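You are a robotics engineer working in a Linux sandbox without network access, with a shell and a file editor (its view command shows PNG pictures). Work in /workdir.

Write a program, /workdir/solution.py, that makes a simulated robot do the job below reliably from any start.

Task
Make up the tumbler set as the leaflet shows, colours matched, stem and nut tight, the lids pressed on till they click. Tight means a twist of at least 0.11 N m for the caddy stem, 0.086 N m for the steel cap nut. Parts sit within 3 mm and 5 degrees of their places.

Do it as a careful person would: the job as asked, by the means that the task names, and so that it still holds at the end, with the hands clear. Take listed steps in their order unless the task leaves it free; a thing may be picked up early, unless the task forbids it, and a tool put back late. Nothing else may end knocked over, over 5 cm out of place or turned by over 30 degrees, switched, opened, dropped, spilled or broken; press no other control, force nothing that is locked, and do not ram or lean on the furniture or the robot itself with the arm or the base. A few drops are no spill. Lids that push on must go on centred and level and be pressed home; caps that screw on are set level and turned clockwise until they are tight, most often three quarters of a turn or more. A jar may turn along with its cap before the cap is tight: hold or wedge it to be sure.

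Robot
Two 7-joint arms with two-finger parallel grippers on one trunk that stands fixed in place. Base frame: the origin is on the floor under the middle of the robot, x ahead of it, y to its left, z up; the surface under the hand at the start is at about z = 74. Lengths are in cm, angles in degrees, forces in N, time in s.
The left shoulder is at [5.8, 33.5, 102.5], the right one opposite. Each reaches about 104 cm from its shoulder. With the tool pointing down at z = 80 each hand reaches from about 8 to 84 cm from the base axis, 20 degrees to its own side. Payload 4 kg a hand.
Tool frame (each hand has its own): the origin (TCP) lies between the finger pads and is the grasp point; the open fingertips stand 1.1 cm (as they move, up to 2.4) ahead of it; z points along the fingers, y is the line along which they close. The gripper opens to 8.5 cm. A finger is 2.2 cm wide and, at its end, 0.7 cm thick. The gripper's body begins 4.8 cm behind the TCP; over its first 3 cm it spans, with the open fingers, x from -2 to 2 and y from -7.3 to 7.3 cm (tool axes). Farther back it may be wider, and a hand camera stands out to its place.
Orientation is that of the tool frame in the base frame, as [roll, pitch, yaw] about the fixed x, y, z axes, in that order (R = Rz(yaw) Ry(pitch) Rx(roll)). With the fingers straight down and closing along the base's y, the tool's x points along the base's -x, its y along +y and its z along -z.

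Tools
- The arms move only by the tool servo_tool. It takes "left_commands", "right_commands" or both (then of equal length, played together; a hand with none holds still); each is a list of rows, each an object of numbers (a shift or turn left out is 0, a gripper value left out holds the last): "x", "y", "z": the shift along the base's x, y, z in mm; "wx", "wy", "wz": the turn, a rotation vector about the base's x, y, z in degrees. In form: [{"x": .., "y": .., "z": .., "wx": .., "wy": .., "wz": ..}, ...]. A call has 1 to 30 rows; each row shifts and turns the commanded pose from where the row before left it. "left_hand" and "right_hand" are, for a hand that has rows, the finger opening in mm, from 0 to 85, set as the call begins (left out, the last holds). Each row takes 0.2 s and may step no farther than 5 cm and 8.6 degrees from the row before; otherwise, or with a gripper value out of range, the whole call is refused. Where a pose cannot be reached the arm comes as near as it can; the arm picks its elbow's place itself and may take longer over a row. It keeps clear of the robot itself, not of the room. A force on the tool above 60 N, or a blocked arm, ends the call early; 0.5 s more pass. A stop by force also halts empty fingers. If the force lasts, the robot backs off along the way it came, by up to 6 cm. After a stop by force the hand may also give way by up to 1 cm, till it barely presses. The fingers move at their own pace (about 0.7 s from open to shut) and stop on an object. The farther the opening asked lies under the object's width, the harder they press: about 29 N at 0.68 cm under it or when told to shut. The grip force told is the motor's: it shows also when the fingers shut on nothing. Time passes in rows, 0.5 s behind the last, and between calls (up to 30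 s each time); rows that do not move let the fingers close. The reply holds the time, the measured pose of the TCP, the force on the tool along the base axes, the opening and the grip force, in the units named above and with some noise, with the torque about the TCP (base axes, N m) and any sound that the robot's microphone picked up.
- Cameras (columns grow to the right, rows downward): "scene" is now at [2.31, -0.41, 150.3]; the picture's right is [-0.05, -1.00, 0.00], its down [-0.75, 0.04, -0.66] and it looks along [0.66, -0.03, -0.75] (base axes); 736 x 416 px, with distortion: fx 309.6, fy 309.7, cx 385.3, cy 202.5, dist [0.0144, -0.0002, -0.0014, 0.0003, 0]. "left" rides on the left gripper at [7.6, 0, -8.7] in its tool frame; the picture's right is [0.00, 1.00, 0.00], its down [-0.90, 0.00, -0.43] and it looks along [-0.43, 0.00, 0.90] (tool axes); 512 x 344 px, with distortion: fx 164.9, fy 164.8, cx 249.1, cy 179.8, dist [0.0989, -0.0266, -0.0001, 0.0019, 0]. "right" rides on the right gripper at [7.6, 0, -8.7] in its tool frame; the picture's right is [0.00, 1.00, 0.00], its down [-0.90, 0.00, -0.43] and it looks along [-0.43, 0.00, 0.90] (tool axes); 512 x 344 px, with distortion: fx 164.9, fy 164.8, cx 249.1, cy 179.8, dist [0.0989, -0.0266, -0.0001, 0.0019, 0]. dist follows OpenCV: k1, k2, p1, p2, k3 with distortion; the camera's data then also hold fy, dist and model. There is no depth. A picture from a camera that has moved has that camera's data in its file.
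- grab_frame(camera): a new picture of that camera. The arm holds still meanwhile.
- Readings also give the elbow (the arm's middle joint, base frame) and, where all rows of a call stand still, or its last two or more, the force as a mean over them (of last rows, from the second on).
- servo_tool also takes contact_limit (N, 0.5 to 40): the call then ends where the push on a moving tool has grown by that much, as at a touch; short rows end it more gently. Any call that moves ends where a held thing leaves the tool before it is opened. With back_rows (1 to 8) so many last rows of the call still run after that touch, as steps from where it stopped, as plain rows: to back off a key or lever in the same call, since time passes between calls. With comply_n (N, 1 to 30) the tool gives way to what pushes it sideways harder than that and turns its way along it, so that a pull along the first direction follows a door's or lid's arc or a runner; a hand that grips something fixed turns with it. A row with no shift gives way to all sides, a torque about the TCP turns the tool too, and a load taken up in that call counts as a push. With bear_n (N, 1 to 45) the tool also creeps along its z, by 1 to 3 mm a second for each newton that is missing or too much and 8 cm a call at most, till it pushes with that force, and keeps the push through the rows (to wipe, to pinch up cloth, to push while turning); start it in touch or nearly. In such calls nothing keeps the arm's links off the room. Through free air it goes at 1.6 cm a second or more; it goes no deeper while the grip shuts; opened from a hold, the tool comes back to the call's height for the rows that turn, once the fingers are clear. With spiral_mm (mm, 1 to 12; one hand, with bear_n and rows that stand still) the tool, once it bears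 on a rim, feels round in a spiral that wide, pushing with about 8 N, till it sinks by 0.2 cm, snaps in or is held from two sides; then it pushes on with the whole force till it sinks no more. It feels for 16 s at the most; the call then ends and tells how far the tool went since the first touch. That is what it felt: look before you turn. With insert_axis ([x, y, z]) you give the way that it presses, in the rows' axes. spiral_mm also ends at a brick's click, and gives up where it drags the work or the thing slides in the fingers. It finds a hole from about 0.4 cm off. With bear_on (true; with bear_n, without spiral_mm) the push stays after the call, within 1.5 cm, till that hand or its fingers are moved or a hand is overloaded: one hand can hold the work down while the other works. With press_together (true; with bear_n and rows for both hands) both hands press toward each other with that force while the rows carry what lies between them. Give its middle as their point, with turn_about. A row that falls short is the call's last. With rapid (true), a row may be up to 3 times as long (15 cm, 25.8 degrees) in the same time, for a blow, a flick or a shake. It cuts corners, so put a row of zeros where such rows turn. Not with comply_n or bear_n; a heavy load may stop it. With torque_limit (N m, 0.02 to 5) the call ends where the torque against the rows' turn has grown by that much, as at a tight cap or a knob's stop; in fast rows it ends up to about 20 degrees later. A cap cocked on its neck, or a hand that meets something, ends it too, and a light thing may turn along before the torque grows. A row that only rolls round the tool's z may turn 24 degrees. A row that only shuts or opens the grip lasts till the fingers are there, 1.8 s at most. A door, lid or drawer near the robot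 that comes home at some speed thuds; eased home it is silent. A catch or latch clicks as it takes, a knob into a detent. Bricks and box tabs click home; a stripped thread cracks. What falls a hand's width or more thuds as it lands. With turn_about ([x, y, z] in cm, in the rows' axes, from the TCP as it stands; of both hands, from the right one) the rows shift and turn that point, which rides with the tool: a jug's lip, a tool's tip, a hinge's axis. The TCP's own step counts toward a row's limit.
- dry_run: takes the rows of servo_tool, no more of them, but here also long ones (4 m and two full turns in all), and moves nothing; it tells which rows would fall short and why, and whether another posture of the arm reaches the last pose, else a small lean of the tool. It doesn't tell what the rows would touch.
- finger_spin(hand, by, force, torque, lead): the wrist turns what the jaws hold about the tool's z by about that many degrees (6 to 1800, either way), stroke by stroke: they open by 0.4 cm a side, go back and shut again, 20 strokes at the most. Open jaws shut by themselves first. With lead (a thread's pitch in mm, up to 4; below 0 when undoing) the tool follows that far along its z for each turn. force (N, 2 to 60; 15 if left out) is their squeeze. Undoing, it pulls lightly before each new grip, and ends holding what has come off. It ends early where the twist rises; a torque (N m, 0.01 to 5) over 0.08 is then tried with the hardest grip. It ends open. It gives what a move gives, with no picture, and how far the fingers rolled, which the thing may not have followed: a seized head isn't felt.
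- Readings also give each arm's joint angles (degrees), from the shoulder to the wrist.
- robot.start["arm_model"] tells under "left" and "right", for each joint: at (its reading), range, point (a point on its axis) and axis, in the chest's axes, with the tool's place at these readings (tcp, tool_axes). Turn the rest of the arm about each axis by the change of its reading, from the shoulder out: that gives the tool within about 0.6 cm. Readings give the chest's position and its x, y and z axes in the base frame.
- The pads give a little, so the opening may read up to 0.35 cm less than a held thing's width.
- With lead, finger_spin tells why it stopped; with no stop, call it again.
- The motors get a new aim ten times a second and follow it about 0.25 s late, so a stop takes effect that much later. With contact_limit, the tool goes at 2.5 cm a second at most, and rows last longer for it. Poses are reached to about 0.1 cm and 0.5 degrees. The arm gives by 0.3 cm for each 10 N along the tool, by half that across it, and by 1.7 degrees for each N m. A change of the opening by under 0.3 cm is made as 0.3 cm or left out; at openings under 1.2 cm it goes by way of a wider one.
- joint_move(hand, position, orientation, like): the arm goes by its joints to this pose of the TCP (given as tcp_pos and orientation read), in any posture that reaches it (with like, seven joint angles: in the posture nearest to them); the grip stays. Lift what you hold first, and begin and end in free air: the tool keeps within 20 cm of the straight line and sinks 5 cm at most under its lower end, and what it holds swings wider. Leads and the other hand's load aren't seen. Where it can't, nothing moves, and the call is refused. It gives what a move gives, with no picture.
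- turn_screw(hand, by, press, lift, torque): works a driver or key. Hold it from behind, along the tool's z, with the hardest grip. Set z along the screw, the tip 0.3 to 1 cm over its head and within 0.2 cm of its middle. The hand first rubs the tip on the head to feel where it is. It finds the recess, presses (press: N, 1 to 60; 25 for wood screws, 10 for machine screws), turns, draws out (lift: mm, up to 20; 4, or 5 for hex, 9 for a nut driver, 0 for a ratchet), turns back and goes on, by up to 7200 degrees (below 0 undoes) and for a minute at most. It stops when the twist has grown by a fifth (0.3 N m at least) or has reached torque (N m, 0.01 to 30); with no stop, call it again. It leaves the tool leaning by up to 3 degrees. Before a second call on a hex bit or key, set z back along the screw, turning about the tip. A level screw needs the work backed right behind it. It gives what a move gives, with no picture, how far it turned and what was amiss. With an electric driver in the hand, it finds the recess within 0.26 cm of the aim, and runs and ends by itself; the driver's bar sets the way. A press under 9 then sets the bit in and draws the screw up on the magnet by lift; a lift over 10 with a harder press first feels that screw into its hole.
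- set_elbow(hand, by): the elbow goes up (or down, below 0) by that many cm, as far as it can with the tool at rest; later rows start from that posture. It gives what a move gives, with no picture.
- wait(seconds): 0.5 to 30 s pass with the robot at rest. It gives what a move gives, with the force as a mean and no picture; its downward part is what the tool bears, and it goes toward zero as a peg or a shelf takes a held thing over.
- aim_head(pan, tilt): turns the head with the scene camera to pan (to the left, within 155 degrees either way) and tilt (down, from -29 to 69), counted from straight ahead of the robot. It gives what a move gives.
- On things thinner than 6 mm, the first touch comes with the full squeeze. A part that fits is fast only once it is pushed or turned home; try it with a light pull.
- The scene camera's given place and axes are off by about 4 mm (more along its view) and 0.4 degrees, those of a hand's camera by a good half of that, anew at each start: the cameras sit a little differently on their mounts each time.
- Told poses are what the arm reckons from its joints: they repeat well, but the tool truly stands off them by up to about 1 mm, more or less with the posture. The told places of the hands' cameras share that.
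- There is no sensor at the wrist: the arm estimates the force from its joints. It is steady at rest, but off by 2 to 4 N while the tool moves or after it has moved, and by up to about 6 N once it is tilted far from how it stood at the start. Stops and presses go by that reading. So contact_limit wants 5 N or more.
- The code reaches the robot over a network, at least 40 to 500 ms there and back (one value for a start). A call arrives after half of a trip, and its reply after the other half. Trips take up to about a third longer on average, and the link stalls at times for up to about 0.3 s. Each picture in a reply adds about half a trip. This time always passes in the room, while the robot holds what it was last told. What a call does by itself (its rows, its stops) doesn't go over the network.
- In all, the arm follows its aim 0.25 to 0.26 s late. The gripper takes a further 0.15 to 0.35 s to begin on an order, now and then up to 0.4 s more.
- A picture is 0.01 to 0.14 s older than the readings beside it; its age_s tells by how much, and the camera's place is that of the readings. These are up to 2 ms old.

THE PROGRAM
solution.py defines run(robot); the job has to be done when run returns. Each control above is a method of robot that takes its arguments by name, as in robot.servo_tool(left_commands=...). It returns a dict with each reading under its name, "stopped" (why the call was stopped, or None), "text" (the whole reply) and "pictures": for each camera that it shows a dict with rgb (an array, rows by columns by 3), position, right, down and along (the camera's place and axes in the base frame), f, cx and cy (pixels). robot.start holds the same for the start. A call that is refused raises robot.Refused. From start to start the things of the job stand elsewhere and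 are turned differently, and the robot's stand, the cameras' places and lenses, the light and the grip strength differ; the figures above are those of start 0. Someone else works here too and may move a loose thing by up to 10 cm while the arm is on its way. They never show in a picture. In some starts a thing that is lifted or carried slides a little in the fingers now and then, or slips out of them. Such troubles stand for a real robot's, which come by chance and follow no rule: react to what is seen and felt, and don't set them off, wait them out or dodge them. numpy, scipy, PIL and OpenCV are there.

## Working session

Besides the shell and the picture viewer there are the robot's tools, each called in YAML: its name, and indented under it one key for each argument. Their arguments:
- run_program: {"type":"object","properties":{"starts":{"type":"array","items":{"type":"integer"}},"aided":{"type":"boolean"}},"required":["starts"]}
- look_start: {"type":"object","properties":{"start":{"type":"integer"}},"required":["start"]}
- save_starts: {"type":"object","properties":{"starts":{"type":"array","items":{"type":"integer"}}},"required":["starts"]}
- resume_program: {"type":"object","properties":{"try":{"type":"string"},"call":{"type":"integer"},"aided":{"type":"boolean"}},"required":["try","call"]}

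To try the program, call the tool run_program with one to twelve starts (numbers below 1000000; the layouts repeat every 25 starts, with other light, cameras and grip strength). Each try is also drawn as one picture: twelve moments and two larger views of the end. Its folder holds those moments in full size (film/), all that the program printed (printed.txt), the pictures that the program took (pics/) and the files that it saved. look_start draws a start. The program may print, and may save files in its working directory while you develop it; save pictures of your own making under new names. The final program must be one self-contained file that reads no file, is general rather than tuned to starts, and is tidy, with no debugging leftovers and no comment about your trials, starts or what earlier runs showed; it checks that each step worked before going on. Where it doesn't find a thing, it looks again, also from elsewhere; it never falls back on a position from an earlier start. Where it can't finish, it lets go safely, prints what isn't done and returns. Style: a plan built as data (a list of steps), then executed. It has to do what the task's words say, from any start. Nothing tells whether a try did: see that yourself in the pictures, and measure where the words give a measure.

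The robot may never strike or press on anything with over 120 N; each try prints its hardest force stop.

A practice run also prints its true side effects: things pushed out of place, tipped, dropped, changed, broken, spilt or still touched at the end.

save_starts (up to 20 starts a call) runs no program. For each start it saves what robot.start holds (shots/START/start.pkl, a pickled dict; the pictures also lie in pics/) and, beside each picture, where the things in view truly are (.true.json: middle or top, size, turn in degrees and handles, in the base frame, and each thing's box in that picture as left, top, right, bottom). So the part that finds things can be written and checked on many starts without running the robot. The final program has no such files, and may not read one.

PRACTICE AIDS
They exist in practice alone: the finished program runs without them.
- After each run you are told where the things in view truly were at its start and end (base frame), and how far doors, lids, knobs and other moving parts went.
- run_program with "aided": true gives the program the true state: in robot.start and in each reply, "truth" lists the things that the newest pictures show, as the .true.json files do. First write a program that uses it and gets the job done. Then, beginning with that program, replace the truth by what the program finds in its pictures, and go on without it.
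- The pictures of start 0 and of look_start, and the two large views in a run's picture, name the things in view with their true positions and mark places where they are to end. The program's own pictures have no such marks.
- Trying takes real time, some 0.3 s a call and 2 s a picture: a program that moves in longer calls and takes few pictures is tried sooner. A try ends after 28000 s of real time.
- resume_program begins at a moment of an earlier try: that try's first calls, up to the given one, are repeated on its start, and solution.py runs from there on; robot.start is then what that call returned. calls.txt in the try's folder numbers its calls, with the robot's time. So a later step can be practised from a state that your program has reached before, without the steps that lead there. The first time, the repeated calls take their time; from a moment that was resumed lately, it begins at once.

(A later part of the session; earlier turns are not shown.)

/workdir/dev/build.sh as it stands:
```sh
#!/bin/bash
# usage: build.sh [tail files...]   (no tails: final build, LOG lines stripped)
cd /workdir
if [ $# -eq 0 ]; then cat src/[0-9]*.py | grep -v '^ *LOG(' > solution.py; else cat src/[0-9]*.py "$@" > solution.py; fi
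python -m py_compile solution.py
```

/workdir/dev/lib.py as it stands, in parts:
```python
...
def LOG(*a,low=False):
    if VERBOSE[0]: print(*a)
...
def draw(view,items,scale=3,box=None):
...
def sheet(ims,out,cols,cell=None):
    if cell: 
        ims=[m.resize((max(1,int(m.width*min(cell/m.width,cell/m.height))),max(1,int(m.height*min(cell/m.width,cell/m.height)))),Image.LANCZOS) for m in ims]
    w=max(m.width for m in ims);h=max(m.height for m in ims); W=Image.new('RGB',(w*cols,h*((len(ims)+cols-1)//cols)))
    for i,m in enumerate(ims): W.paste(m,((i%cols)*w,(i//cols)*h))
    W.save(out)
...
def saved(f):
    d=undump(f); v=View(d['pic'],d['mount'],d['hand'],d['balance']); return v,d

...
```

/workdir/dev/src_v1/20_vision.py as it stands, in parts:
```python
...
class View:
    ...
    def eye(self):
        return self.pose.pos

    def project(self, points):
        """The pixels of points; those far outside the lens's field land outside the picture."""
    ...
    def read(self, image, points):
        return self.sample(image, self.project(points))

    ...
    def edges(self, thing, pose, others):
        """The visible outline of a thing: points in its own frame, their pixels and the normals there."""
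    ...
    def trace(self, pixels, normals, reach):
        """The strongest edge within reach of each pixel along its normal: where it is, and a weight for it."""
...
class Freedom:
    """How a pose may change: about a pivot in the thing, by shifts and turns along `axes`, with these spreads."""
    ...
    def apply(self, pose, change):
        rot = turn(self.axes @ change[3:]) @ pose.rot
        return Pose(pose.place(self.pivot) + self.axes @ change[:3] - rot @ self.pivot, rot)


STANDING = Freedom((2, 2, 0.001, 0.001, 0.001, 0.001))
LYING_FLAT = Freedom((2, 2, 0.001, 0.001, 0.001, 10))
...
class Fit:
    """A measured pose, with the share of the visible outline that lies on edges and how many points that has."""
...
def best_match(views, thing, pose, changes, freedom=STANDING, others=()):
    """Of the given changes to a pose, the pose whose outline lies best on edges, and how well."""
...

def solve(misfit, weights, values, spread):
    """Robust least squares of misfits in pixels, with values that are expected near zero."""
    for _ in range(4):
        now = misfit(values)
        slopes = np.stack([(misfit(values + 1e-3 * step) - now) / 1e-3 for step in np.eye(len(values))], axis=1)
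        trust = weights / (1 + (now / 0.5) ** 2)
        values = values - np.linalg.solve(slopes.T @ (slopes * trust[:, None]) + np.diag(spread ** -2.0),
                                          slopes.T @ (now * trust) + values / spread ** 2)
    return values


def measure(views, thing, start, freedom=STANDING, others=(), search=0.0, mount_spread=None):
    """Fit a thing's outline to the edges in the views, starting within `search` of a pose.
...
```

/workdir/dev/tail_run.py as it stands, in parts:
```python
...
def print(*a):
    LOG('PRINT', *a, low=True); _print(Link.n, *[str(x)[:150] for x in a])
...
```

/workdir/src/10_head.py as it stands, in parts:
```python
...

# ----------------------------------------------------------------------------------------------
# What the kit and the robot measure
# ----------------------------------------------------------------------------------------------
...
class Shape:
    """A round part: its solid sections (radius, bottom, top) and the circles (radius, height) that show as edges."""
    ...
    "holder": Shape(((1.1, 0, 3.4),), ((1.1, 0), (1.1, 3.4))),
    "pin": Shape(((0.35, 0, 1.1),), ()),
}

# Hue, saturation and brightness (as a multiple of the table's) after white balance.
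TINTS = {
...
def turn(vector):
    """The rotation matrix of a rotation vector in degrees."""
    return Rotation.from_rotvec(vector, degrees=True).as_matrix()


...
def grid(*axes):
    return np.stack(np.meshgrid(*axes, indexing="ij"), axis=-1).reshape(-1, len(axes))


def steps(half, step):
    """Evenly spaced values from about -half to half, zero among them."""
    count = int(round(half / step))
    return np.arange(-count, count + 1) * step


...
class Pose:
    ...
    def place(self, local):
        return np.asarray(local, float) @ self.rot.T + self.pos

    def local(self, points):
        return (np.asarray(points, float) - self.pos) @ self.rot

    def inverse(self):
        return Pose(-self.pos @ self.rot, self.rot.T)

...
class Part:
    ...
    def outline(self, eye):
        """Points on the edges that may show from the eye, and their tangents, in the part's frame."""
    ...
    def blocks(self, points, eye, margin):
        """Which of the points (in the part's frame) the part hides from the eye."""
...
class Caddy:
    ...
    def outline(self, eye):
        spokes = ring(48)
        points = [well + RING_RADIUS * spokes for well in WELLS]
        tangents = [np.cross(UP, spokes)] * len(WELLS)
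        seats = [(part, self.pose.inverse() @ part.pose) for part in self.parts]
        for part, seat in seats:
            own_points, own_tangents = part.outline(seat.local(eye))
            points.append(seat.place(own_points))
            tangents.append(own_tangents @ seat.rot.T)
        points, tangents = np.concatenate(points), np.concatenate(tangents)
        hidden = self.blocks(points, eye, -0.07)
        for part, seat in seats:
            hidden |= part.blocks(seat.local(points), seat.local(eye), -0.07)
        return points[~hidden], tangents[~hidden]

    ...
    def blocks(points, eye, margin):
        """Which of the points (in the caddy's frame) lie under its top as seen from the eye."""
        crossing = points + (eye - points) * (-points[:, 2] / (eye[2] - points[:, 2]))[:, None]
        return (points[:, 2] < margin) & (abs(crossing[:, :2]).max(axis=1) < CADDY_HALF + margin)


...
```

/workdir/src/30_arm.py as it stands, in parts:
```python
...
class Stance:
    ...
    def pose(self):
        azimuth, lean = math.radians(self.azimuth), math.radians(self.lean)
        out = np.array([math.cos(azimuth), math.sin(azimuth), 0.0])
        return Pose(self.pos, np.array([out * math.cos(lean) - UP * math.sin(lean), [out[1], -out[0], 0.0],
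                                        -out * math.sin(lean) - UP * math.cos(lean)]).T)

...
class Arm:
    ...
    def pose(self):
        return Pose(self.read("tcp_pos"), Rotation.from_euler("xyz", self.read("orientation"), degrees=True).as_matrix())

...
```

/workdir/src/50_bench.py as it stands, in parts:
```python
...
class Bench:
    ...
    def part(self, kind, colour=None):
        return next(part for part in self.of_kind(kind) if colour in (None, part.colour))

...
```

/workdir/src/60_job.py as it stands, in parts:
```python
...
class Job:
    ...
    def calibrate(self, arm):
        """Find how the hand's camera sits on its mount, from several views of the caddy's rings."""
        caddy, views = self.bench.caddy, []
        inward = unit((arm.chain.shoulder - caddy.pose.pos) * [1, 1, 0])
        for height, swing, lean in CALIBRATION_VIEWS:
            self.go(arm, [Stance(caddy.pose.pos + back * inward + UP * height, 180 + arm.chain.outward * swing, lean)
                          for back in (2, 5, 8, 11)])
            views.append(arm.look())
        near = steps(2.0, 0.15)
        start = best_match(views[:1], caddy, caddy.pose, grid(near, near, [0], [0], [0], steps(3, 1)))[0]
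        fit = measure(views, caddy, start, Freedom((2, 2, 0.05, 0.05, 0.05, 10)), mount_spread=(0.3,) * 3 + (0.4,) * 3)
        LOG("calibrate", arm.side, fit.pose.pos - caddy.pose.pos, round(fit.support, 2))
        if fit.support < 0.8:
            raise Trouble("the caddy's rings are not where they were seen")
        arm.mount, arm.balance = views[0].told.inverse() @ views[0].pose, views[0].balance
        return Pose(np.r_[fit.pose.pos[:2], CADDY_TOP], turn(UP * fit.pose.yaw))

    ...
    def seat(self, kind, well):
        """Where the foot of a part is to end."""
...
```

```bash
cd /workdir && cat dev/lib.py dev/show.py && ls runs/033_start1 | head -40 && grep -v '^    \.' runs/033_start1/log.txt | head -70
```

```text
import glob, json, pickle, sys, time
import numpy as np
from PIL import Image, ImageDraw
exec(''.join(open(f).read() for f in sorted(glob.glob('/workdir/src/[0-8]*.py'))),globals())
def LOG(*a,low=False):
    if VERBOSE[0]: print(*a)
VERBOSE=[0]
np.set_printoptions(precision=2,suppress=True,linewidth=170)
def pic(f):
    if f.endswith('.pkl'): return pickle.load(open(f,'rb'))
    p=json.load(open(f[:-4]+'.json')); p['rgb']=np.array(Image.open(f).convert('RGB')); return p
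NOM=Pose(np.array([7.58,0,-8.7]),np.array([[0,1,0],[-0.9028,0,-0.43],[-0.43,0,0.9028]]).T)
def handview(f,mount=None,width=8.5):
    p=pic(f); v=View(p,mount); v.hand=(v.told@NOM.inverse(),width); return v
def truth(s):
    th={}
    for c in ['scene','left','right']:
        for t in json.load(open(f'/workdir/shots/{s%25}/pics/000_{c}.true.json'))['things']:
            th[(t['name'],tuple(t['centre']))]=t
    out={}
    for (n,c),t in th.items():
        w=n.split(); k={'tumbler caddy':'caddy','steel straw':'straw','round caddy grip':'grip'}.get(n) or w[0]+' '+w[-1]
        out.setdefault(k,[]).append(np.array([c[0],c[1],t['foot_top_z'][0],t['yaw']]))
    return out
def draw(view,items,scale=3,box=None):
    im=Image.fromarray(view.image.astype(np.uint8)); im=im.resize((im.width*scale,im.height*scale),Image.BICUBIC); d=ImageDraw.Draw(im); allp=[]
    for thing,pose,others in items:
        _,px,_=view.edges(thing,pose,others); allp.append(px)
        for u,v in (px+.5)*scale: d.rectangle([u-.5,v-.5,u+.5,v+.5],fill=(255,0,0))
    if box=='auto':
        a=np.concatenate(allp)
        if not len(a): return im
        box=np.r_[a.min(0)-12,a.max(0)+12]
    return im.crop(tuple(int(b*scale) for b in box)) if box is not None else im
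def sheet(ims,out,cols,cell=None):
    if cell: 
        ims=[m.resize((max(1,int(m.width*min(cell/m.width,cell/m.height))),max(1,int(m.height*min(cell/m.width,cell/m.height)))),Image.LANCZOS) for m in ims]
    w=max(m.width for m in ims);h=max(m.height for m in ims); W=Image.new('RGB',(w*cols,h*((len(ims)+cols-1)//cols)))
    for i,m in enumerate(ims): W.paste(m,((i%cols)*w,(i//cols)*h))
    W.save(out)
KINDS = ('Room','Hand','Job', 'Bench', 'Arm', 'Link', 'Chain', 'Pose', 'Part', 'Caddy', 'Stance', 'View')
class _U(pickle.Unpickler):
    def persistent_load(self, n): return None if n == 'robot' else globals()[n]
def undump(name): return _U(open(name,'rb')).load()
def saved(f):
    d=undump(f); v=View(d['pic'],d['mount'],d['hand'],d['balance']); return v,d

class _P(pickle.Pickler):
    def persistent_id(self, o):
        if isinstance(o, type) and globals().get(o.__name__) is o and o.__name__ in KINDS: return o.__name__
def dump(o, name):
    with open(name, 'wb') as f: _P(f).dump(o)
# usage: show.py out cols box(l,t,r,b) scale [raw] files...
import sys; sys.path.insert(0,'/workdir/dev')
from lib import *
out,cols,box,sc=sys.argv[1],int(sys.argv[2]),tuple(map(int,sys.argv[3].split(','))),int(sys.argv[4]); fs=sys.argv[5:]; raw=fs[0]=='raw'; ims=[]
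for f in fs[raw:]:
    v,d=saved(f); th=d['bench'].things()
    im=draw(v,[] if raw else [(t,t.pose,[o for o in th if o is not t]) for t in th],sc,box); ImageDraw.Draw(im).text((3,3),f[-22:],fill=(255,255,0)); ims.append(im)
sheet(ims,out,cols)
calls.txt
ck_00.pkl
film
film.png
log.txt
pics
printed.txt
solution.py
v008.pkl
v011.pkl
v014.pkl
v017.pkl
v020.pkl
v024.pkl
v031.pkl
v035.pkl
v039.pkl
v042.pkl
v045.pkl
v051.pkl
v055.pkl
v058.pkl
v061.pkl
v065.pkl
v069.pkl
v073.pkl
v076.pkl
v079.pkl
v085.pkl
v089.pkl
v092.pkl
v095.pkl
v099.pkl
v103.pkl
v107.pkl
v110.pkl
v113.pkl
v119.pkl
v123.pkl
v126.pkl
  0 0 CHECKPOINT 00
  0 0 STEP 0 find the kit and draw the caddy near cpu 0
  1 3     . set_e l {'by': -5.432072099524902} [48.72, 24.06, 104.05] F [1.4, 0.0, -0.6] w 8.52 0.0 
  2 5     . servo l  [42.0, 52.04, 103.95] F [1.8, -2.1, -0.1] w 8.52 0.1 
  3 8     . servo r  [42.02, -52.01, 104.04] F [-0.1, 2.2, -0.6] w 8.52 0.0 
  4 10     . set_e r {'by': -4.048171787446819} [42.03, -51.97, 104.03] F [0.2, 1.2, 0.4] w 8.52 0.0 
  5 10 route right [[42, -52, 104, 135, 0], [60, -8, 93, 174, 2], [65, -2, 88, 180, 5]]
  6 16     . servo r  [64.9, -1.57, 88.12] F [-1.3, 1.0, 0.2] w 8.52 0.0 
  7 18     . servo r  [64.91, -1.6, 88.17] F [-1.3, 1.0, 0.1] w 8.52 0.0 
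  8 18 route right [[65, -2, 88, 180, 5], [65, -2, 81, 180, 30]]
  9 20     . servo r  [64.93, -1.61, 81.09] F [0.2, -0.1, -0.4] w 8.52 0.1 
  10 22     . servo r  [64.96, -1.61, 81.1] F [0.6, 0.0, -0.3] w 8.52 0.0 
  11 22 route right [[65, -2, 81, 180, 30], [65, -2, 83, 125, 10]]
  12 25     . servo r  [64.97, -1.64, 83.22] F [-0.4, 0.3, 0.0] w 8.52 0.2 
  13 26     . servo r  [64.95, -1.64, 83.2] F [-0.2, 0.5, 0.4] w 8.52 0.1 
  14 26 route right [[65, -2, 83, 125, 10], [65, -2, 83, 70, 0]]
  15 29     . servo r  [64.98, -1.62, 83.12] F [-0.3, 1.4, -0.9] w 8.52 0.1 
  16 31     . servo r  [64.98, -1.6, 83.13] F [-0.3, 1.4, -0.8] w 8.52 0.1 
  17 31 calibrate right [-0.05 -0.15 -0.07] 1.0
  17 31 route right [[65, -2, 83, 70, 0], [63, -6, 92, 72, 0], [63, -26, 100, 165, 12]]
  18 36     . servo r  [63.11, -25.75, 99.93] F [-0.7, 1.5, -0.2] w 8.52 0.1 
  19 37     . servo r  [63.11, -25.74, 99.92] F [-0.4, 1.5, -0.2] w 8.52 0.0 
  21 40     . servo r {'right_hand': 53.0} [63.11, -25.74, 99.92] F [-0.6, 1.7, -0.3] w 5.31 0.2 
  21 40 route right [[63, -26, 100, 165, 12], [62, -7, 93, 178, 0], [62, -1, 82, 179, 0]]
  22 43     . servo r  [62.24, -0.7, 81.53] F [-0.5, 0.2, 0.1] w 5.31 0.1 
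  23 44     . servo r  [62.26, -0.73, 81.58] F [-0.4, 0.5, 0.1] w 5.31 0.1 
  24 44 caddy 0 [-0.02  0.02 -0.  ] -0.8 1.0 116
  25 47     . servo r  [62.19, -0.72, 79.09] F [0.3, 0.2, 0.8] w 5.31 0.1 
  26 48     . servo r {'contact_limit': 8} [62.18, -0.69, 77.56] F [-1.1, -0.2, 0.1] w 5.31 0.0 
  27 50     . servo r {'right_hand': 33.0} [62.24, -0.77, 77.58] F [-0.8, -1.7, 0.4] w 4.11 25.9 
  28 53     . servo r  [53.65, -0.7, 77.48] F [0.5, 0.6, 0.7] w 4.11 25.6 
  29 54     . servo r {'right_hand': 53.0} [53.64, -0.74, 77.61] F [0.5, 1.0, -0.1] w 5.28 0.0 
  30 56     . servo r  [53.66, -0.73, 82.57] F [0.2, 0.4, 0.2] w 5.28 0.1 
  31 56 caddy 0 [-0.01  0.14 -0.  ] -0.9 1.0 120
  32 62     . servo r  [42.01, -51.99, 103.81] F [0.3, -0.3, 0.2] w 5.28 0.1 
  32 62 route left [[42, 52, 104, -135, 0], [55, 5, 93, -186, 4], [56, 0, 88, -180, 5]]
  33 67     . servo l  [56.36, 0.4, 88.11] F [1.9, -0.5, -0.8] w 8.52 0.1 
  34 68     . servo l  [56.34, 0.39, 88.09] F [1.7, -0.3, -0.9] w 8.52 0.2 
  35 68 route left [[56, 0, 88, -180, 5], [56, 0, 81, -180, 30]]
  36 70     . servo l  [56.35, 0.38, 81.16] F [0.4, 0.8, -2.1] w 8.52 0.0 
  37 72     . set_e l {'by': -5.414471147371245} [56.38, 0.4, 81.13] F [1.7, 1.0, -0.3] w 8.52 0.0 
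  38 74     . servo l  [56.27, 0.42, 81.26] F [2.0, -0.2, -0.7] w 8.52 0.0 
  39 74 route left [[56, 0, 81, -180, 30], [56, 0, 83, -125, 10]]
  40 77     . servo l  [56.3, 0.44, 83.17] F [1.1, -1.1, 0.3] w 8.52 0.0 
  41 78     . servo l  [56.31, 0.43, 83.18] F [1.1, -1.0, 0.2] w 8.52 0.1 
  42 78 route left [[56, 0, 83, -125, 10], [56, 0, 83, -70, 0]]
  43 81     . servo l  [56.32, 0.48, 83.22] F [1.0, -1.2, -1.3] w 8.52 0.1 
  44 83     . servo l  [56.3, 0.45, 83.22] F [1.0, -1.3, -1.4] w 8.52 0.1 
  45 83 calibrate left [-0.09  0.18 -0.09] 0.63
! 45 83 PRINT find the kit and draw the caddy near: the caddy's rings are not where they were seen
  46 88     . servo l  [41.91, 52.07, 103.95] F [1.1, -1.4, 0.4] w 8.52 0.2 
  47 90     . set_e l {'by': 7.479719417983603} [41.96, 52.02, 104.0] F [1.0, -1.6, 0.1] w 8.52 0.0 
  48 90 route right [[42, -52, 104, 135, 0], [53, -8, 93, 174, 2], [56, -2, 88, 180, 5]]
  49 96     . servo r  [56.5, -1.71, 88.12] F [-0.6, 0.1, 0.7] w 5.28 0.1 
  50 98     . servo r  [56.46, -1.69, 88.11] F [-0.4, 0.1, 0.7] w 5.28 0.1 
  51 98 route right [[56, -2, 88, 180, 5], [56, -2, 81, 180, 30]]
  52 100     . servo r  [56.49, -1.7, 81.14] F [-0.1, -0.2, 1.0] w 5.28 0.1 
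  53 102     . set_e r {'by': -4.10063876981944} [56.52, -1.72, 81.15] F [-0.2, 0.9, 0.2] w 5.28 0.0 
  54 103     . servo r  [56.38, -1.64, 81.22] F [-0.7, 0.4, -0.4] w 5.28 0.1 
  55 103 route right [[56, -2, 81, 180, 30], [56, -2, 83, 125, 10]]
  56 106     . servo r  [56.42, -1.64, 83.18] F [0.1, 0.9, 1.3] w 5.28 0.1 
  57 108     . servo r  [56.42, -1.64, 83.21] F [-0.2, 0.9, 1.2] w 5.28 0.0 
  58 108 route right [[56, -2, 83, 125, 10], [56, -2, 83, 70, 0]]
  59 111     . servo r  [56.42, -1.67, 83.21] F [0.7, 0.5, 0.6] w 5.28 0.1 
  60 112     . servo r  [56.4, -1.66, 83.19] F [0.6, 0.6, 0.5] w 5.28 0.1 
  61 112 calibrate right [-0.15 -0.11 -0.05] 1.0
  61 112 route right [[56, -2, 83, 70, 0], [57, -6, 92, 72, 0], [63, -26, 100, 165, 12]]
  62 117     . servo r  [62.92, -25.87, 99.95] F [0.7, 0.1, 0.2] w 5.28 0.1 
  63 119     . set_e r {'by': 3.2294741064925176} [62.9, -25.78, 99.94] F [0.3, -0.3, 0.6] w 5.28 0.0 
  64 120     . servo r  [63.03, -25.66, 99.99] F [0.2, -0.6, -0.2] w 5.28 0.0 
```

```bash
cd /workdir && export OMP_NUM_THREADS=1 && cat > dev/t_cal.py <<'E'
import sys; sys.path.insert(0,'/workdir/dev')
from lib import *
vs=[saved(f'runs/033_start1/v{n:03d}.pkl') for n in (35,39,42,45)]
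caddy=vs[0][1]['bench'].caddy; views=[v for v,_ in vs]
near = steps(2.0, 0.15)
start = best_match(views[:1], caddy, caddy.pose, grid(near, near, [0], [0], [0], steps(3, 1)))[0]
print(start.pos-caddy.pose.pos, start.yaw)
fit = measure(views, caddy, start, Freedom((2, 2, 0.05, 0.05, 0.05, 10)), mount_spread=(0.3,) * 3 + (0.4,) * 3)
print(fit.support, (views[0].told.inverse()@views[0].pose).pos)
sheet([draw(v,[(caddy,fit.pose,[])],2,None) for v in views],'/tmp/a.png',2,cell=800)
E
python dev/t_cal.py
```

```text
[-0.15  0.15  0.  ] -0.866608362093716
0.6309523809523809 [ 0.13  0.27 -0.4 ]
```

View /tmp/a.png

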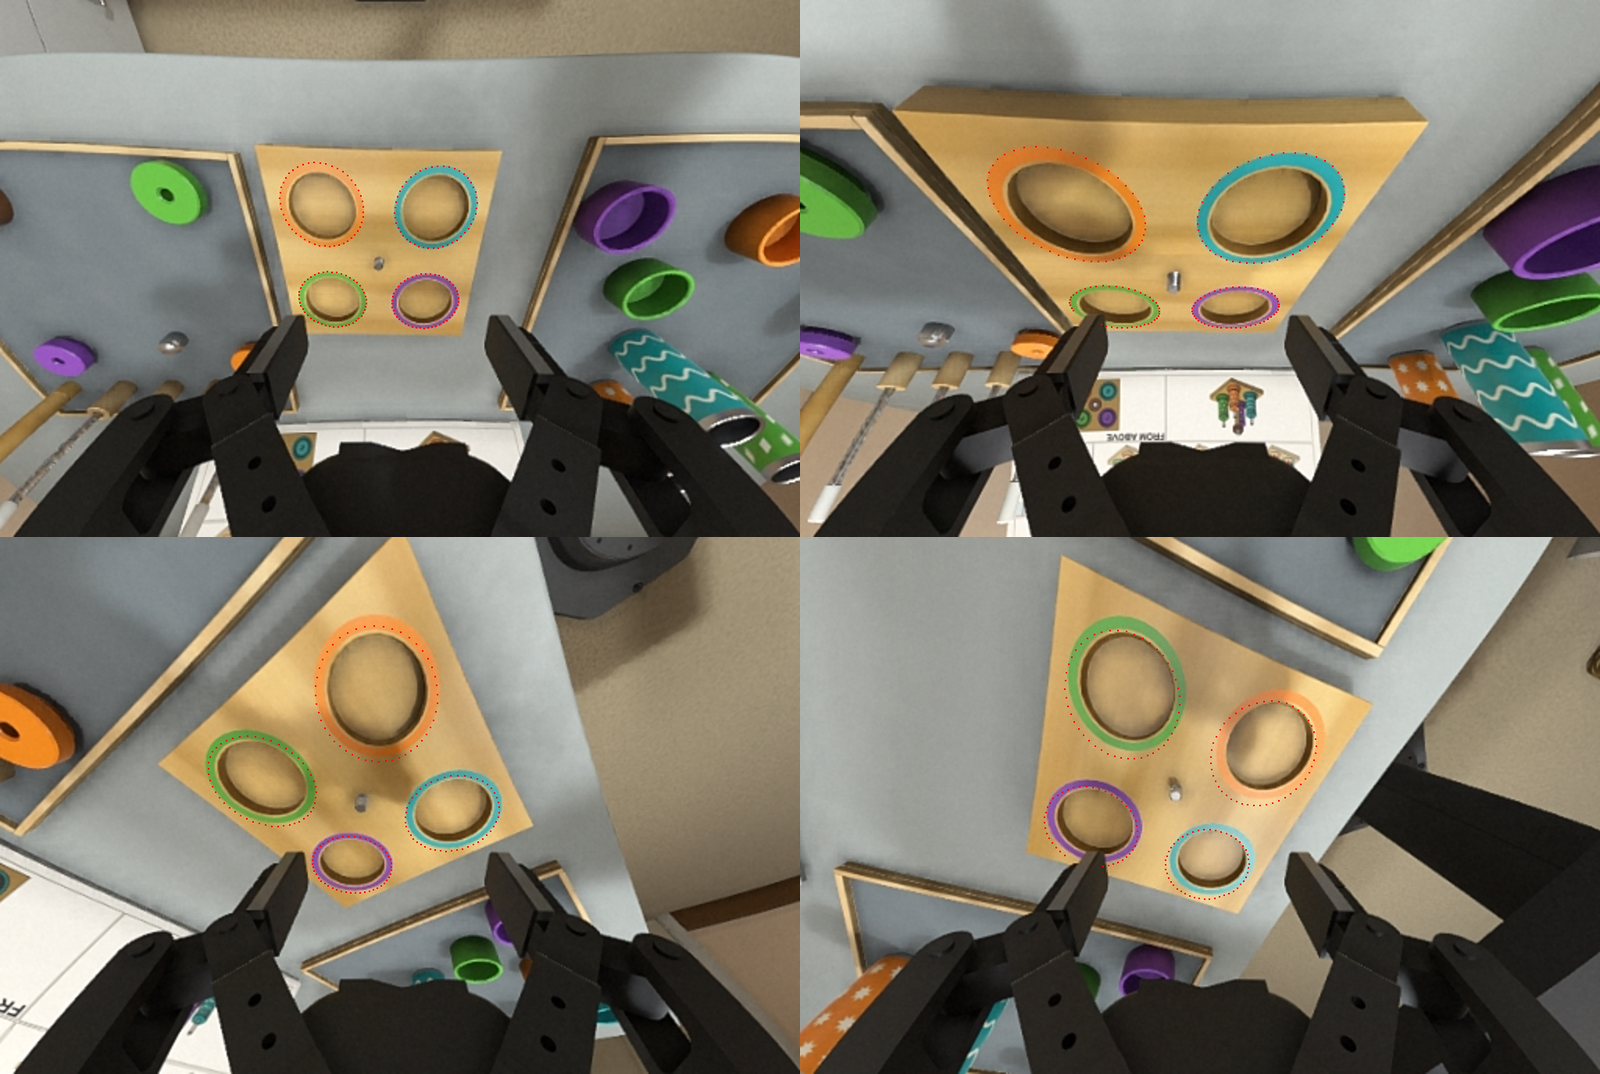

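```bash
cd /workdir && export OMP_NUM_THREADS=1 && python - <<'E'
import re
p='src/20_vision.py'; s=open(p).read()
old=s[s.index('def solve(misfit'):s.index('# ----------------------------------------------------------------------------------------------\n# Finding things by their colour')]
new='''def solve(misfit, weights, values, spread, rounds=4):
    """Robust least squares of misfits in pixels, with values that are expected near zero."""
    for _ in range(rounds):
        now = misfit(values)
        slopes = np.stack([(misfit(values + 1e-3 * step) - now) / 1e-3 for step in np.eye(len(values))], axis=1)
        trust = weights / (1 + (now / 0.5) ** 2)
        values = values - np.linalg.solve(slopes.T @ (slopes * trust[:, None]) + np.diag(spread ** -2.0),
                                          slopes.T @ (now * trust) + values / spread ** 2)
    return values


class Tracing:
    """The edges that were found near a thing's outline in each of some views, at a pose for each."""

    def __init__(self, views, poses, thing, others, reach):
        self.views, self.outlines, weights = views, [], []
        for view, pose in zip(views, poses):
            points, pixels, normals = view.edges(thing, pose, others)
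            found, weight = view.trace(pixels, normals, reach)
            self.outlines.append((points, found, normals))
            weights.append(weight)
        self.weights = np.concatenate(weights)

    def misfit(self, pose):
        return np.concatenate([np.sum((view.project(pose.place(points)) - found) * normals, axis=1)
                               for view, (points, found, normals) in zip(self.views, self.outlines)])

    def fit(self, pose):
        on_edges = (abs(self.misfit(pose)) < 0.8) & (self.weights > 0.1)
        return Fit(pose, float(on_edges.sum() / max(len(on_edges), 1)), len(on_edges))


def measure(views, thing, start, freedom=STANDING, others=(), search=0.0):
    """Fit a thing's outline to the edges in the views, starting within `search` of a pose."""
    if search:
        near = steps(search, max(0.08, search / 12))
        start = best_match(views, thing, start, grid(near, near, [0], [0], [0], [0]), STANDING, others)[0]
    values = np.zeros(6)
    for reach in (2.5, 1.5, 1.25):
        tracing = Tracing(views, [freedom.apply(start, values)] * len(views), thing, others, reach)
        values = solve(lambda trial: tracing.misfit(freedom.apply(start, trial)), tracing.weights, values,
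                       np.array(freedom.spread, float))
    return tracing.fit(freedom.apply(start, values))


def measure_mount(views, caddy):
    """Fit the caddy's pose together with the mount of the camera that took the views, which they take on."""
    def pose_for(values):
        for view in views:
            view.pose = view.told @ Pose(values[6:9], turn(values[9:]))
        return LYING_FLAT.apply(caddy.pose, values[:6])

    near, loose = steps(2.0, 0.15), Freedom((2, 2, 0.4, 0.4, 0.4, 10))
    shifts = grid(near, near, [0], [0], [0], steps(3, 1))
    poses = [measure([view], caddy, best_match([view], caddy, caddy.pose, shifts)[0], loose).pose for view in views]
    values, spread = np.zeros(12), np.array((2, 2, 0.05, 0.05, 0.05, 10) + (0.3,) * 3 + (0.4,) * 3)
    for _ in range(3):
        tracing = Tracing(views, poses, caddy, (), 1.5)
        values = solve(lambda trial: tracing.misfit(pose_for(trial)), tracing.weights, values, spread, 8)
        poses = [pose_for(values)] * len(views)
    return tracing.fit(poses[0])


'''
s=s.replace(old,new); open(p,'w').write(s)
p='src/60_job.py'; s=open(p).read()
old=s[s.index('        near = steps(2.0, 0.15)\n'):s.index('        LOG("calibrate"')]
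s=s.replace(old,'        fit = measure_mount(views, caddy)\n'); open(p,'w').write(s)
p='src/10_head.py'; s=open(p).read()
s=s.replace('''        for part, seat in seats:
            own_points, own_tangents = part.outline(seat.local(eye))
            points.append(seat.place(own_points))
            tangents.append(own_tangents @ seat.rot.T)
''','''        for part, seat in seats:
            if part.kind in SNUG:
                own_points, own_tangents = part.outline(seat.local(eye))
                points.append(seat.place(own_points))
                tangents.append(own_tangents @ seat.rot.T)
''').replace('''hidden |= part.blocks(seat.local(points), seat.local(eye), -0.07)
        return points[~hidden]''','''hidden |= part.blocks(seat.local(points), seat.local(eye), -0.07 if part.kind in SNUG else 0.15)
        return points[~hidden]''')
s=s.replace('''    "pin": Shape(((0.35, 0, 1.1),), ()),
}
''','''    "pin": Shape(((0.35, 0, 1.1),), ()),
}
SNUG = ("boot", "tumbler", "lid")  # once fitted, these have so little play that they tell where the caddy is
''')
open(p,'w').write(s)
E
cat > dev/t_cal.py <<'E'
import sys; sys.path.insert(0,'/workdir/dev')
from lib import *
for run,ns in (('033_start1',(35,39,42,45)),('033_start1',(8,11,14,17))):
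    vs=[saved(f'runs/{run}/v{n:03d}.pkl') for n in ns]
    caddy=vs[0][1]['bench'].caddy; views=[v for v,_ in vs]; t=time.time()
    fit=measure_mount(views,caddy); m=views[0].told.inverse()@views[0].pose
    print(fit.support,fit.pose.pos,m.pos,Rotation.from_matrix(m.rot).as_rotvec(degrees=True),time.time()-t)
out=[]
for f in sorted(glob.glob('runs/033_start2/v*.pkl'))[11:]:
    v,d=saved(f); b=d['bench']; fit=measure([v],b.caddy,b.caddy.pose,LYING_FLAT,b.loose()); out.append(f'{f[-7:-4]}:{fit.support:.2f}/{fit.points}')
print(' '.join(out))
E
python dev/t_cal.py
```

```text
1.0 [58.05 -0.86 76.14] [-0.24  0.34 -0.29] [ 0.14 -0.15  0.01] 0.7808232307434082
1.0 [66.59 -0.84 76.13] [ 0.   -0.04 -0.11] [-0.08  0.22 -0.28] 0.6605174541473389
049:1.00/86 054:0.00/0 060:0.00/0 064:0.99/178 071:0.99/178 075:1.00/163 081:1.00/162 083:1.00/162 085:0.98/162 092:1.00/163 100:1.00/162 102:0.98/161 104:0.99/160 111:1.00/164 118:1.00/164 120:0.99/164 122:1.00/164 129:1.00/168 136:1.00/164 138:0.99/164 140:0.99/164 147:1.00/166 154:1.00/164 156:0.99/164 158:0.99/158 160:0.99/164 167:0.99/164 173:0.99/160 175:1.00/156 177:1.00/162 179:0.99/163 181:0.99/164 183:1.00/161 185:1.00/155 187:1.00/158 193:1.00/163 200:1.00/164 202:1.00/159 207:1.00/171 212:0.00/0 218:0.00/0 222:0.99/163 229:1.00/159 233:1.00/5 240:0.00/0 244:0.99/157 251:1.00/154 255:0.97/157 262:0.99/158 264:1.00/157 266:0.96/158 274:0.99/158 282:0.98/159 289:1.00/158 295:0.99/158 297:0.99/157 299:0.96/159 306:1.00/158 312:0.99/158 314:0.97/156 316:0.99/157 323:0.99/158 331:0.99/159 338:1.00/157 344:1.00/158 351:0.99/158 359:0.99/158
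```

```bash
cd /workdir && bash dev/build.sh dev/tail_run.py
```

```text
(no output)
```

run_program:
  starts: [1,2]

```text
start 1: the program ran to its end; ended at 1634 s after 895 calls; force stops 0; side effects: none; picture: runs/034_start1/film.png
truly, at the start (base frame, cm): tumbler caddy middle [66.6, -0.9, 75.6], turned -91.0 degrees; teal silicone boot middle [52.3, 40.3, 75.9], turned -84.0 degrees; teal tumbler middle [68.4, 25.5, 79.3], turned -90.0 degrees; steel straw middle [75.9, -15.4, 81.7], turned -91.0 degrees; orange silicone boot middle [55.6, 29.7, 75.9], turned 47.0 degrees; orange tumbler middle [76.1, 25.5, 79.3], turned -90.0 degrees; steel straw middle [75.8, -20.6, 81.7], turned -91.0 degrees; green silicone boot middle [60.9, 22.5, 75.9], turned -90.0 degrees; green tumbler middle [74.3, 34.8, 79.3], turned -170.0 degrees; steel straw middle [75.7, -25.8, 81.7], turned -91.0 degrees; purple silicone boot middle [54.5, 17.7, 75.9], turned 5.0 degrees; purple tumbler middle [60.1, 40.4, 79.3], turned 49.0 degrees; steel straw middle [75.5, -31.0, 81.7], turned -91.0 degrees; round caddy grip middle [53.6, -31.6, 75.5], turned 102.0 degrees; teal tumbler lid middle [62.6, -46.1, 74.8], turned 1.0 degrees; orange tumbler lid middle [70.7, -14.8, 75.4], turned -101.0 degrees
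truly, at the end (base frame, cm): tumbler caddy middle [58.4, 3.8, 75.6], turned -83.0 degrees; teal silicone boot middle [53.4, 7.6, 76.5], turned -113.0 degrees; teal tumbler middle [53.4, 7.7, 80.3], turned -120.0 degrees; steel straw middle [62.3, 8.6, 83.2], turned -141.0 degrees; orange silicone boot middle [54.6, -1.1, 76.5], turned 59.0 degrees; orange tumbler middle [54.6, -1.1, 80.3], turned -90.0 degrees; steel straw middle [63.5, 0.1, 83.2], turned -51.0 degrees; green silicone boot middle [63.4, 0.0, 76.5], turned 10.0 degrees; green tumbler middle [63.4, 0.0, 80.3], turned -141.0 degrees; steel straw middle [54.5, -1.1, 83.2], turned -41.0 degrees; purple silicone boot middle [62.3, 8.6, 76.5], turned -14.0 degrees; purple tumbler middle [62.3, 8.6, 80.3], turned 29.0 degrees; steel straw middle [53.4, 7.6, 83.2], turned -40.0 degrees; round caddy grip middle [58.4, 3.8, 92.0], turned 111.0 degrees; teal tumbler lid middle [53.4, 7.7, 85.3], turned 43.0 degrees; orange tumbler lid middle [54.6, -1.1, 85.3], turned -12.0 degrees
17 find the kit and draw the caddy near: the caddy's rings are not where they were seen
895 The tumbler set is made up.

start 2: the program ran to its end; ended at 1683 s after 920 calls; force stops 0; side effects: none; picture: runs/034_start2/film.png
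truly, at the start (base frame, cm): tumbler caddy middle [67.6, -5.0, 75.6], turned -90.0 degrees; teal silicone boot middle [60.9, 28.5, 75.9], turned -90.0 degrees; teal tumbler middle [68.4, 20.5, 79.3], turned -90.0 degrees; steel straw middle [73.5, -21.4, 81.7], turned -92.0 degrees; orange silicone boot middle [53.4, 28.5, 75.9], turned -90.0 degrees; orange tumbler middle [76.1, 20.5, 79.3], turned -90.0 degrees; steel straw middle [73.3, -26.6, 81.7], turned -92.0 degrees; green silicone boot middle [60.9, 17.5, 75.9], turned -90.0 degrees; green tumbler middle [52.8, 20.1, 79.3], turned 9.0 degrees; steel straw middle [73.1, -31.7, 81.7], turned -92.0 degrees; purple silicone boot middle [52.8, 12.6, 75.9], turned 91.0 degrees; purple tumbler middle [76.0, 34.6, 79.3], turned -159.0 degrees; steel straw middle [72.9, -36.9, 81.7], turned -92.0 degrees; round caddy grip middle [61.1, -36.0, 75.5], turned -128.0 degrees; teal tumbler lid middle [53.6, -34.1, 75.4], turned -13.0 degrees; orange tumbler lid middle [66.2, -21.6, 75.4], turned -107.0 degrees
truly, at the end (base frame, cm): tumbler caddy middle [58.1, -5.0, 75.6], turned -90.0 degrees; teal silicone boot middle [53.7, -0.5, 76.5], turned -131.0 degrees; teal tumbler middle [53.7, -0.5, 80.3], turned -120.0 degrees; steel straw middle [62.6, -0.4, 83.2], turned -102.0 degrees; orange silicone boot middle [53.7, -9.4, 76.5], turned 107.0 degrees; orange tumbler middle [53.7, -9.4, 80.3], turned -122.0 degrees; steel straw middle [62.6, -9.4, 83.2], turned -42.0 degrees; green silicone boot middle [62.6, -9.4, 76.5], turned -81.0 degrees; green tumbler middle [62.6, -9.4, 80.3], turned 9.0 degrees; steel straw middle [53.7, -9.4, 83.2], turned -42.0 degrees; purple silicone boot middle [62.5, -0.5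, 76.5], turned -178.0 degrees; purple tumbler middle [62.5, -0.4, 80.3], turned 151.0 degrees; steel straw middle [53.7, -0.5, 83.2], turned -42.0 degrees; round caddy grip middle [58.1, -5.0, 92.0], turned -124.0 degrees; teal tumbler lid middle [53.7, -0.5, 85.3], turned -3.0 degrees; orange tumbler lid middle [53.7, -9.4, 85.3], turned -96.0 degrees
920 The tumbler set is made up.
```

```bash
cd /workdir && for s in 1 2; do echo == $s; grep '^!' runs/034_start$s/log.txt | cut -c1-200; grep STEP runs/034_start$s/log.txt | tail -1; done
```

```text
== 1
! 17 31 PRINT find the kit and draw the caddy near: the caddy's rings are not where they were seen
! 200 333 stroke stem 1490 grip
! 214 352 stroke stem 1522 grip
! 259 430 fitted nut [ 0.1  -0.03 -0.03] 0.1 0.54 41
! 429 706 stroke nut 2174 grip
! 441 720 stroke nut 2189 grip
! 463 762 lower purple boot 0.8
! 465 764   far 0.8 125 [ 0.31 -0.01 -0.41] 4.52
! 469 772 lower purple boot 0.6
! 475 781 lower purple boot 0.57
! 480 789 lower purple boot 0.45
! 483 792 fitted purple boot [-0.13 -0.14  0.01] 0.2 0.55 119
! 574 983 caddy 7 [0.06 0.03 0.  ] 7.3 0.7 363
! 582 996 fitted purple tumbler [ 0.22  0.18 -0.01] 0.1 0.88 88
! 649 1129 hand over purple lid [54.   19.77 74.6 ]
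! 688 1220 lower purple lid 0.65
! 697 1232 fitted purple lid [-0.14 -0.22 -0.01] 0.1 0.83 69
! 705 1245 press purple lid 0.05 30 [-3.1  1.8 27.8] True
! 729 1293 fitted green lid [-0.06  0.29  0.03] 0.3 0.91 69
! 736 1305 press green lid -0.01 20 [-3.1 -2.4 17.3] True
! 765 1358 press orange lid -0.03 30 [-3.  -2.4 30.2] True
! 782 1393 caddy 14 [-0.05  0.04 -0.  ] 7.4 0.68 495
! 795 1414 press teal lid 0.0 20 [-1.5 -2.2 17.8] True
! 895 1634 PRINT The tumbler set is made up.
  894 1628 STEP 26 take the hands away cpu 71
== 2
! 193 332 stroke stem 1489 grip
! 209 354 stroke stem 1521 grip
! 254 438 fitted nut [-0.11 -0.12 -0.  ] 0.0 0.5 40
! 434 737 stroke nut 2221 grip
! 448 755 stroke nut 2253 grip
! 470 797 lower purple boot 0.92
! 474 802 lower purple boot 0.92
! 478 808 lower purple boot 0.92
! 485 818 hand over green boot [58.   15.06 74.6 ]
! 526 904 lower green boot 0.72
! 530 910 lower green boot 0.69
! 534 916 lower green boot 0.89
! 582 1015   far 0.62 100 [0.29 0.04 0.  ] 2.61
! 586 1023 lower teal boot 0.79
! 591 1030 lower teal boot 0.77
! 597 1040 lower teal boot 0.81
! 620 1087 caddy 7 [0.01 0.01 0.  ] 0.4 0.66 322
! 725 1300 fitted purple lid [-0.03 -0.31  0.04] 0.1 0.8 95
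! 733 1313 press purple lid -0.02 30 [-3.4 -3.5 30.5] True
! 756 1355 fitted green lid [-0.04  0.25 -0.06] 0.3 0.86 69
! 764 1368 press green lid 0.08 30 [-2.3 -2.5 29.8] True
! 796 1428 press orange lid 0.07 20 [-0.6 -1.3 18.8] True
! 827 1484 press teal lid 0.05 30 [-3.2 -4.9 30.4] True
! 838 1503 load straw 0.44 62 [-0.15  0.02  0.  ] 0.1
! 909 1658 lower straw 9.98
! 920 1682 PRINT The tumbler set is made up.
  919 1677 STEP 26 take the hands away cpu 61
```

View /workdir/runs/034_start1/film.png

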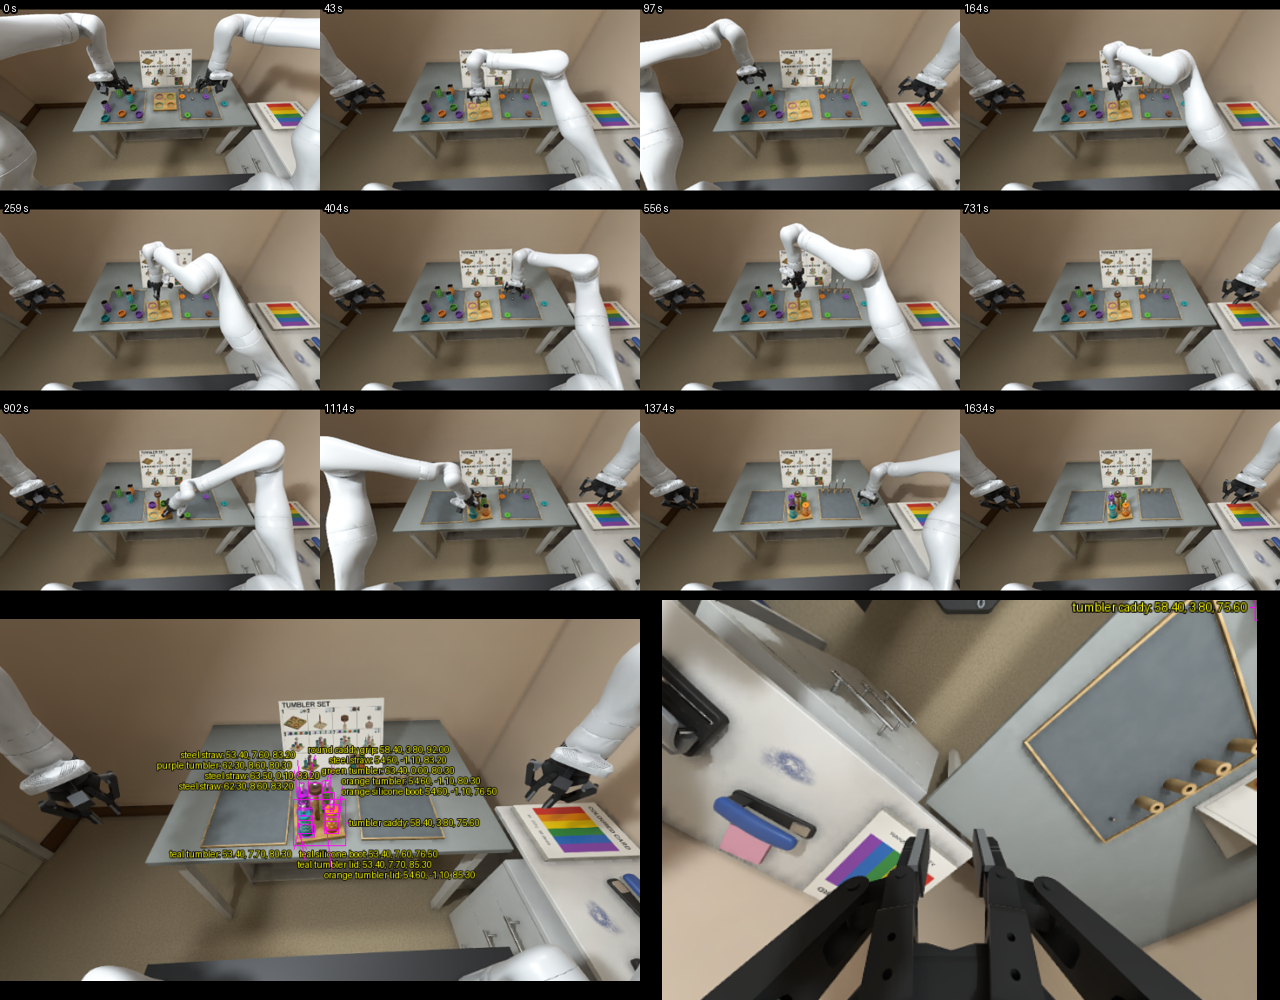

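```bash
cd /workdir; cp solution.py dev/sol_034.py; cp -r src dev/src_034; awk '$1>=448 && $1<=487 || ($1=="!" && $2>=448 && $2<=487)' runs/034_start2/log.txt | cut -c1-170 | sed -n 8,70p
```

```text
  452 760     . set_e r {'by': -3.4633563038538} [58.08, -5.05, 99.58] F [0.4, 0.2, -0.3] w 3.72 0.0 
  453 764     . servo r  [41.91, -51.95, 104.02] F [1.1, 0.5, 0.4] w 3.72 0.0 
  453 764 route left [[42, 52, 104, -135, 0], [56, 16, 92, -65, 18], [53, 12, 82, -30, 24]]
  454 769     . servo l  [53.28, 12.26, 82.09] F [0.4, 0.4, -0.9] w 8.53 0.1 
  455 771     . set_e l {'by': -4.57552974789418} [53.28, 12.27, 82.11] F [-0.9, 0.0, -1.2] w 8.53 0.1 
  456 773     . servo l  [53.3, 12.37, 82.15] F [-1.1, 0.2, -0.6] w 8.53 0.1 
  457 773 sight purple boot [ 0.04  0.02 -0.  ]
  458 775     . servo l {'left_hand': 68.0} [53.3, 12.37, 82.15] F [-1.2, 0.2, -0.6] w 6.85 0.1 
  459 777     . servo l {'contact_limit': 10} [53.36, 12.35, 78.68] F [-0.9, 0.4, 0.3] w 6.85 0.0 
  460 779     . servo l  [53.29, 12.33, 78.2] F [0.4, 0.9, -0.4] w 6.85 0.1 
  461 781     . servo l {'left_hand': 0.0} [53.36, 12.37, 78.27] F [1.7, 0.3, 1.8] w 3.36 34.4 
  461 781 grip purple boot left [ 53.31  12.33  78.15 -30.    24.  ] 3.36 34.4
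  462 781 load purple boot 0.67 126 [ 0.12  0.04 -0.  ] 0.03
  463 784     . servo l  [53.35, 12.31, 82.21] F [0.6, 1.8, -1.1] w 3.36 32.6 
  463 784 route left [[53, 12, 82, -30, 24], [59, 7, 83, 25, 24], [63, 0, 81, 60, 24]]
  464 788     . servo l  [62.69, 0.09, 81.49] F [-0.6, 1.2, -0.9] w 3.36 33.1 
  465 789     . servo l  [62.68, 0.1, 81.47] F [-0.6, 1.2, -1.0] w 3.36 33.5 
  466 789 load purple boot 0.56 126 [0.08 0.03 0.01] 0.32
  466 789   far 0.71 126 [ 0.13  0.01 -0.1 ] 1.87
  466 789 caddy 3 [ 0.09  0.08 -0.  ] 0.3 1.0 83
  467 791     . servo l  [62.8, 0.16, 80.33] F [-1.4, 0.9, -1.3] w 3.36 32.8 
  468 793     . servo l  [62.92, 0.28, 80.32] F [-1.2, 0.8, -1.0] w 3.36 32.6 
  469 795     . servo l  [62.87, 0.26, 80.2] F [-1.2, 0.7, -0.9] w 3.36 32.9 
  470 797     . servo l {'contact_limit': 6} [62.81, 0.27, 79.78] F [-1.7, 1.4, 1.4] w 3.36 32.4 stopped in row 6 (left hand): touch
! 470 797 lower purple boot 0.92
  471 798     . servo l  [62.83, 0.28, 81.36] F [0.8, 2.4, -1.1] w 3.36 33.0 
  472 798 load purple boot 0.59 126 [ 0.02  0.   -0.01] 0.49
  472 798   far 0.7 126 [ 0.08 -0.01 -0.13] 1.94
  472 798 caddy 3 [ 0.04  0.03 -0.  ] 0.2 1.0 71
  473 800     . servo l  [62.85, 0.31, 80.26] F [1.6, 2.1, 0.3] w 3.36 32.9 
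  474 802     . servo l {'contact_limit': 6} [62.83, 0.31, 79.79] F [0.0, 2.8, 0.4] w 3.36 32.9 stopped in row 7 (left hand): touch
! 474 802 lower purple boot 0.92
  475 804     . servo l  [62.92, 0.32, 81.33] F [0.1, 0.7, -2.4] w 3.36 32.8 
  476 804 load purple boot 0.56 126 [-0. -0. -0.] 0.61
  476 804   far 0.68 126 [ 0.04 -0.01 -0.1 ] 1.54
  476 804 caddy 3 [-0.01 -0.03 -0.  ] 0.3 1.0 72
  477 806     . servo l  [63.0, 0.54, 80.28] F [-1.5, 0.3, -1.3] w 3.36 32.8 
  478 808     . servo l {'contact_limit': 6} [63.01, 0.53, 79.78] F [-0.9, 1.9, 0.5] w 3.36 33.0 stopped in row 7 (left hand): touch
! 478 808 lower purple boot 0.92
  479 810     . servo l  [62.98, 0.48, 81.32] F [-1.5, 0.6, -1.2] w 3.36 33.2 
  480 810 load purple boot 0.6 126 [ 0.01 -0.   -0.01] 0.57
  480 810   far 0.65 126 [ 0.14 -0.02 -0.15] 0.53
  480 810 caddy 3 [ 0.02  0.02 -0.  ] 0.3 0.97 72
  481 812     . servo l  [62.78, 0.13, 80.31] F [0.1, 0.0, 0.0] w 3.36 32.1 
  482 815     . servo l {'contact_limit': 6} [62.8, 0.07, 78.95] F [-1.5, -0.9, -0.5] w 3.36 32.1 
  482 815 lower purple boot 0.08
  483 816     . servo l {'left_hand': 68.0} [62.8, 0.11, 78.94] F [-0.7, 1.1, -1.1] w 6.85 0.0 
  484 818     . servo l  [62.79, 0.14, 81.92] F [-1.1, -0.7, -2.5] w 6.85 0.1 
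  485 818 fitted purple boot [-0.09  0.01 -0.14] 0.3 0.8 119
  485 818 CHECKPOINT 07
  485 818 STEP 7 put the far right boot in cpu 19
! 485 818 hand over green boot [58.   15.06 74.6 ]
  486 822     . servo l {'left_hand': 85.0} [62.81, 0.16, 81.93] F [-0.7, -0.5, -2.5] w 8.53 0.0 
  486 822 route left [[63, 0, 82, 60, 24], [61, 18, 82, -20, 0]]
  487 825     . servo l  [60.84, 17.51, 81.9] F [0.6, 1.3, -1.2] w 8.53 0.0 
```

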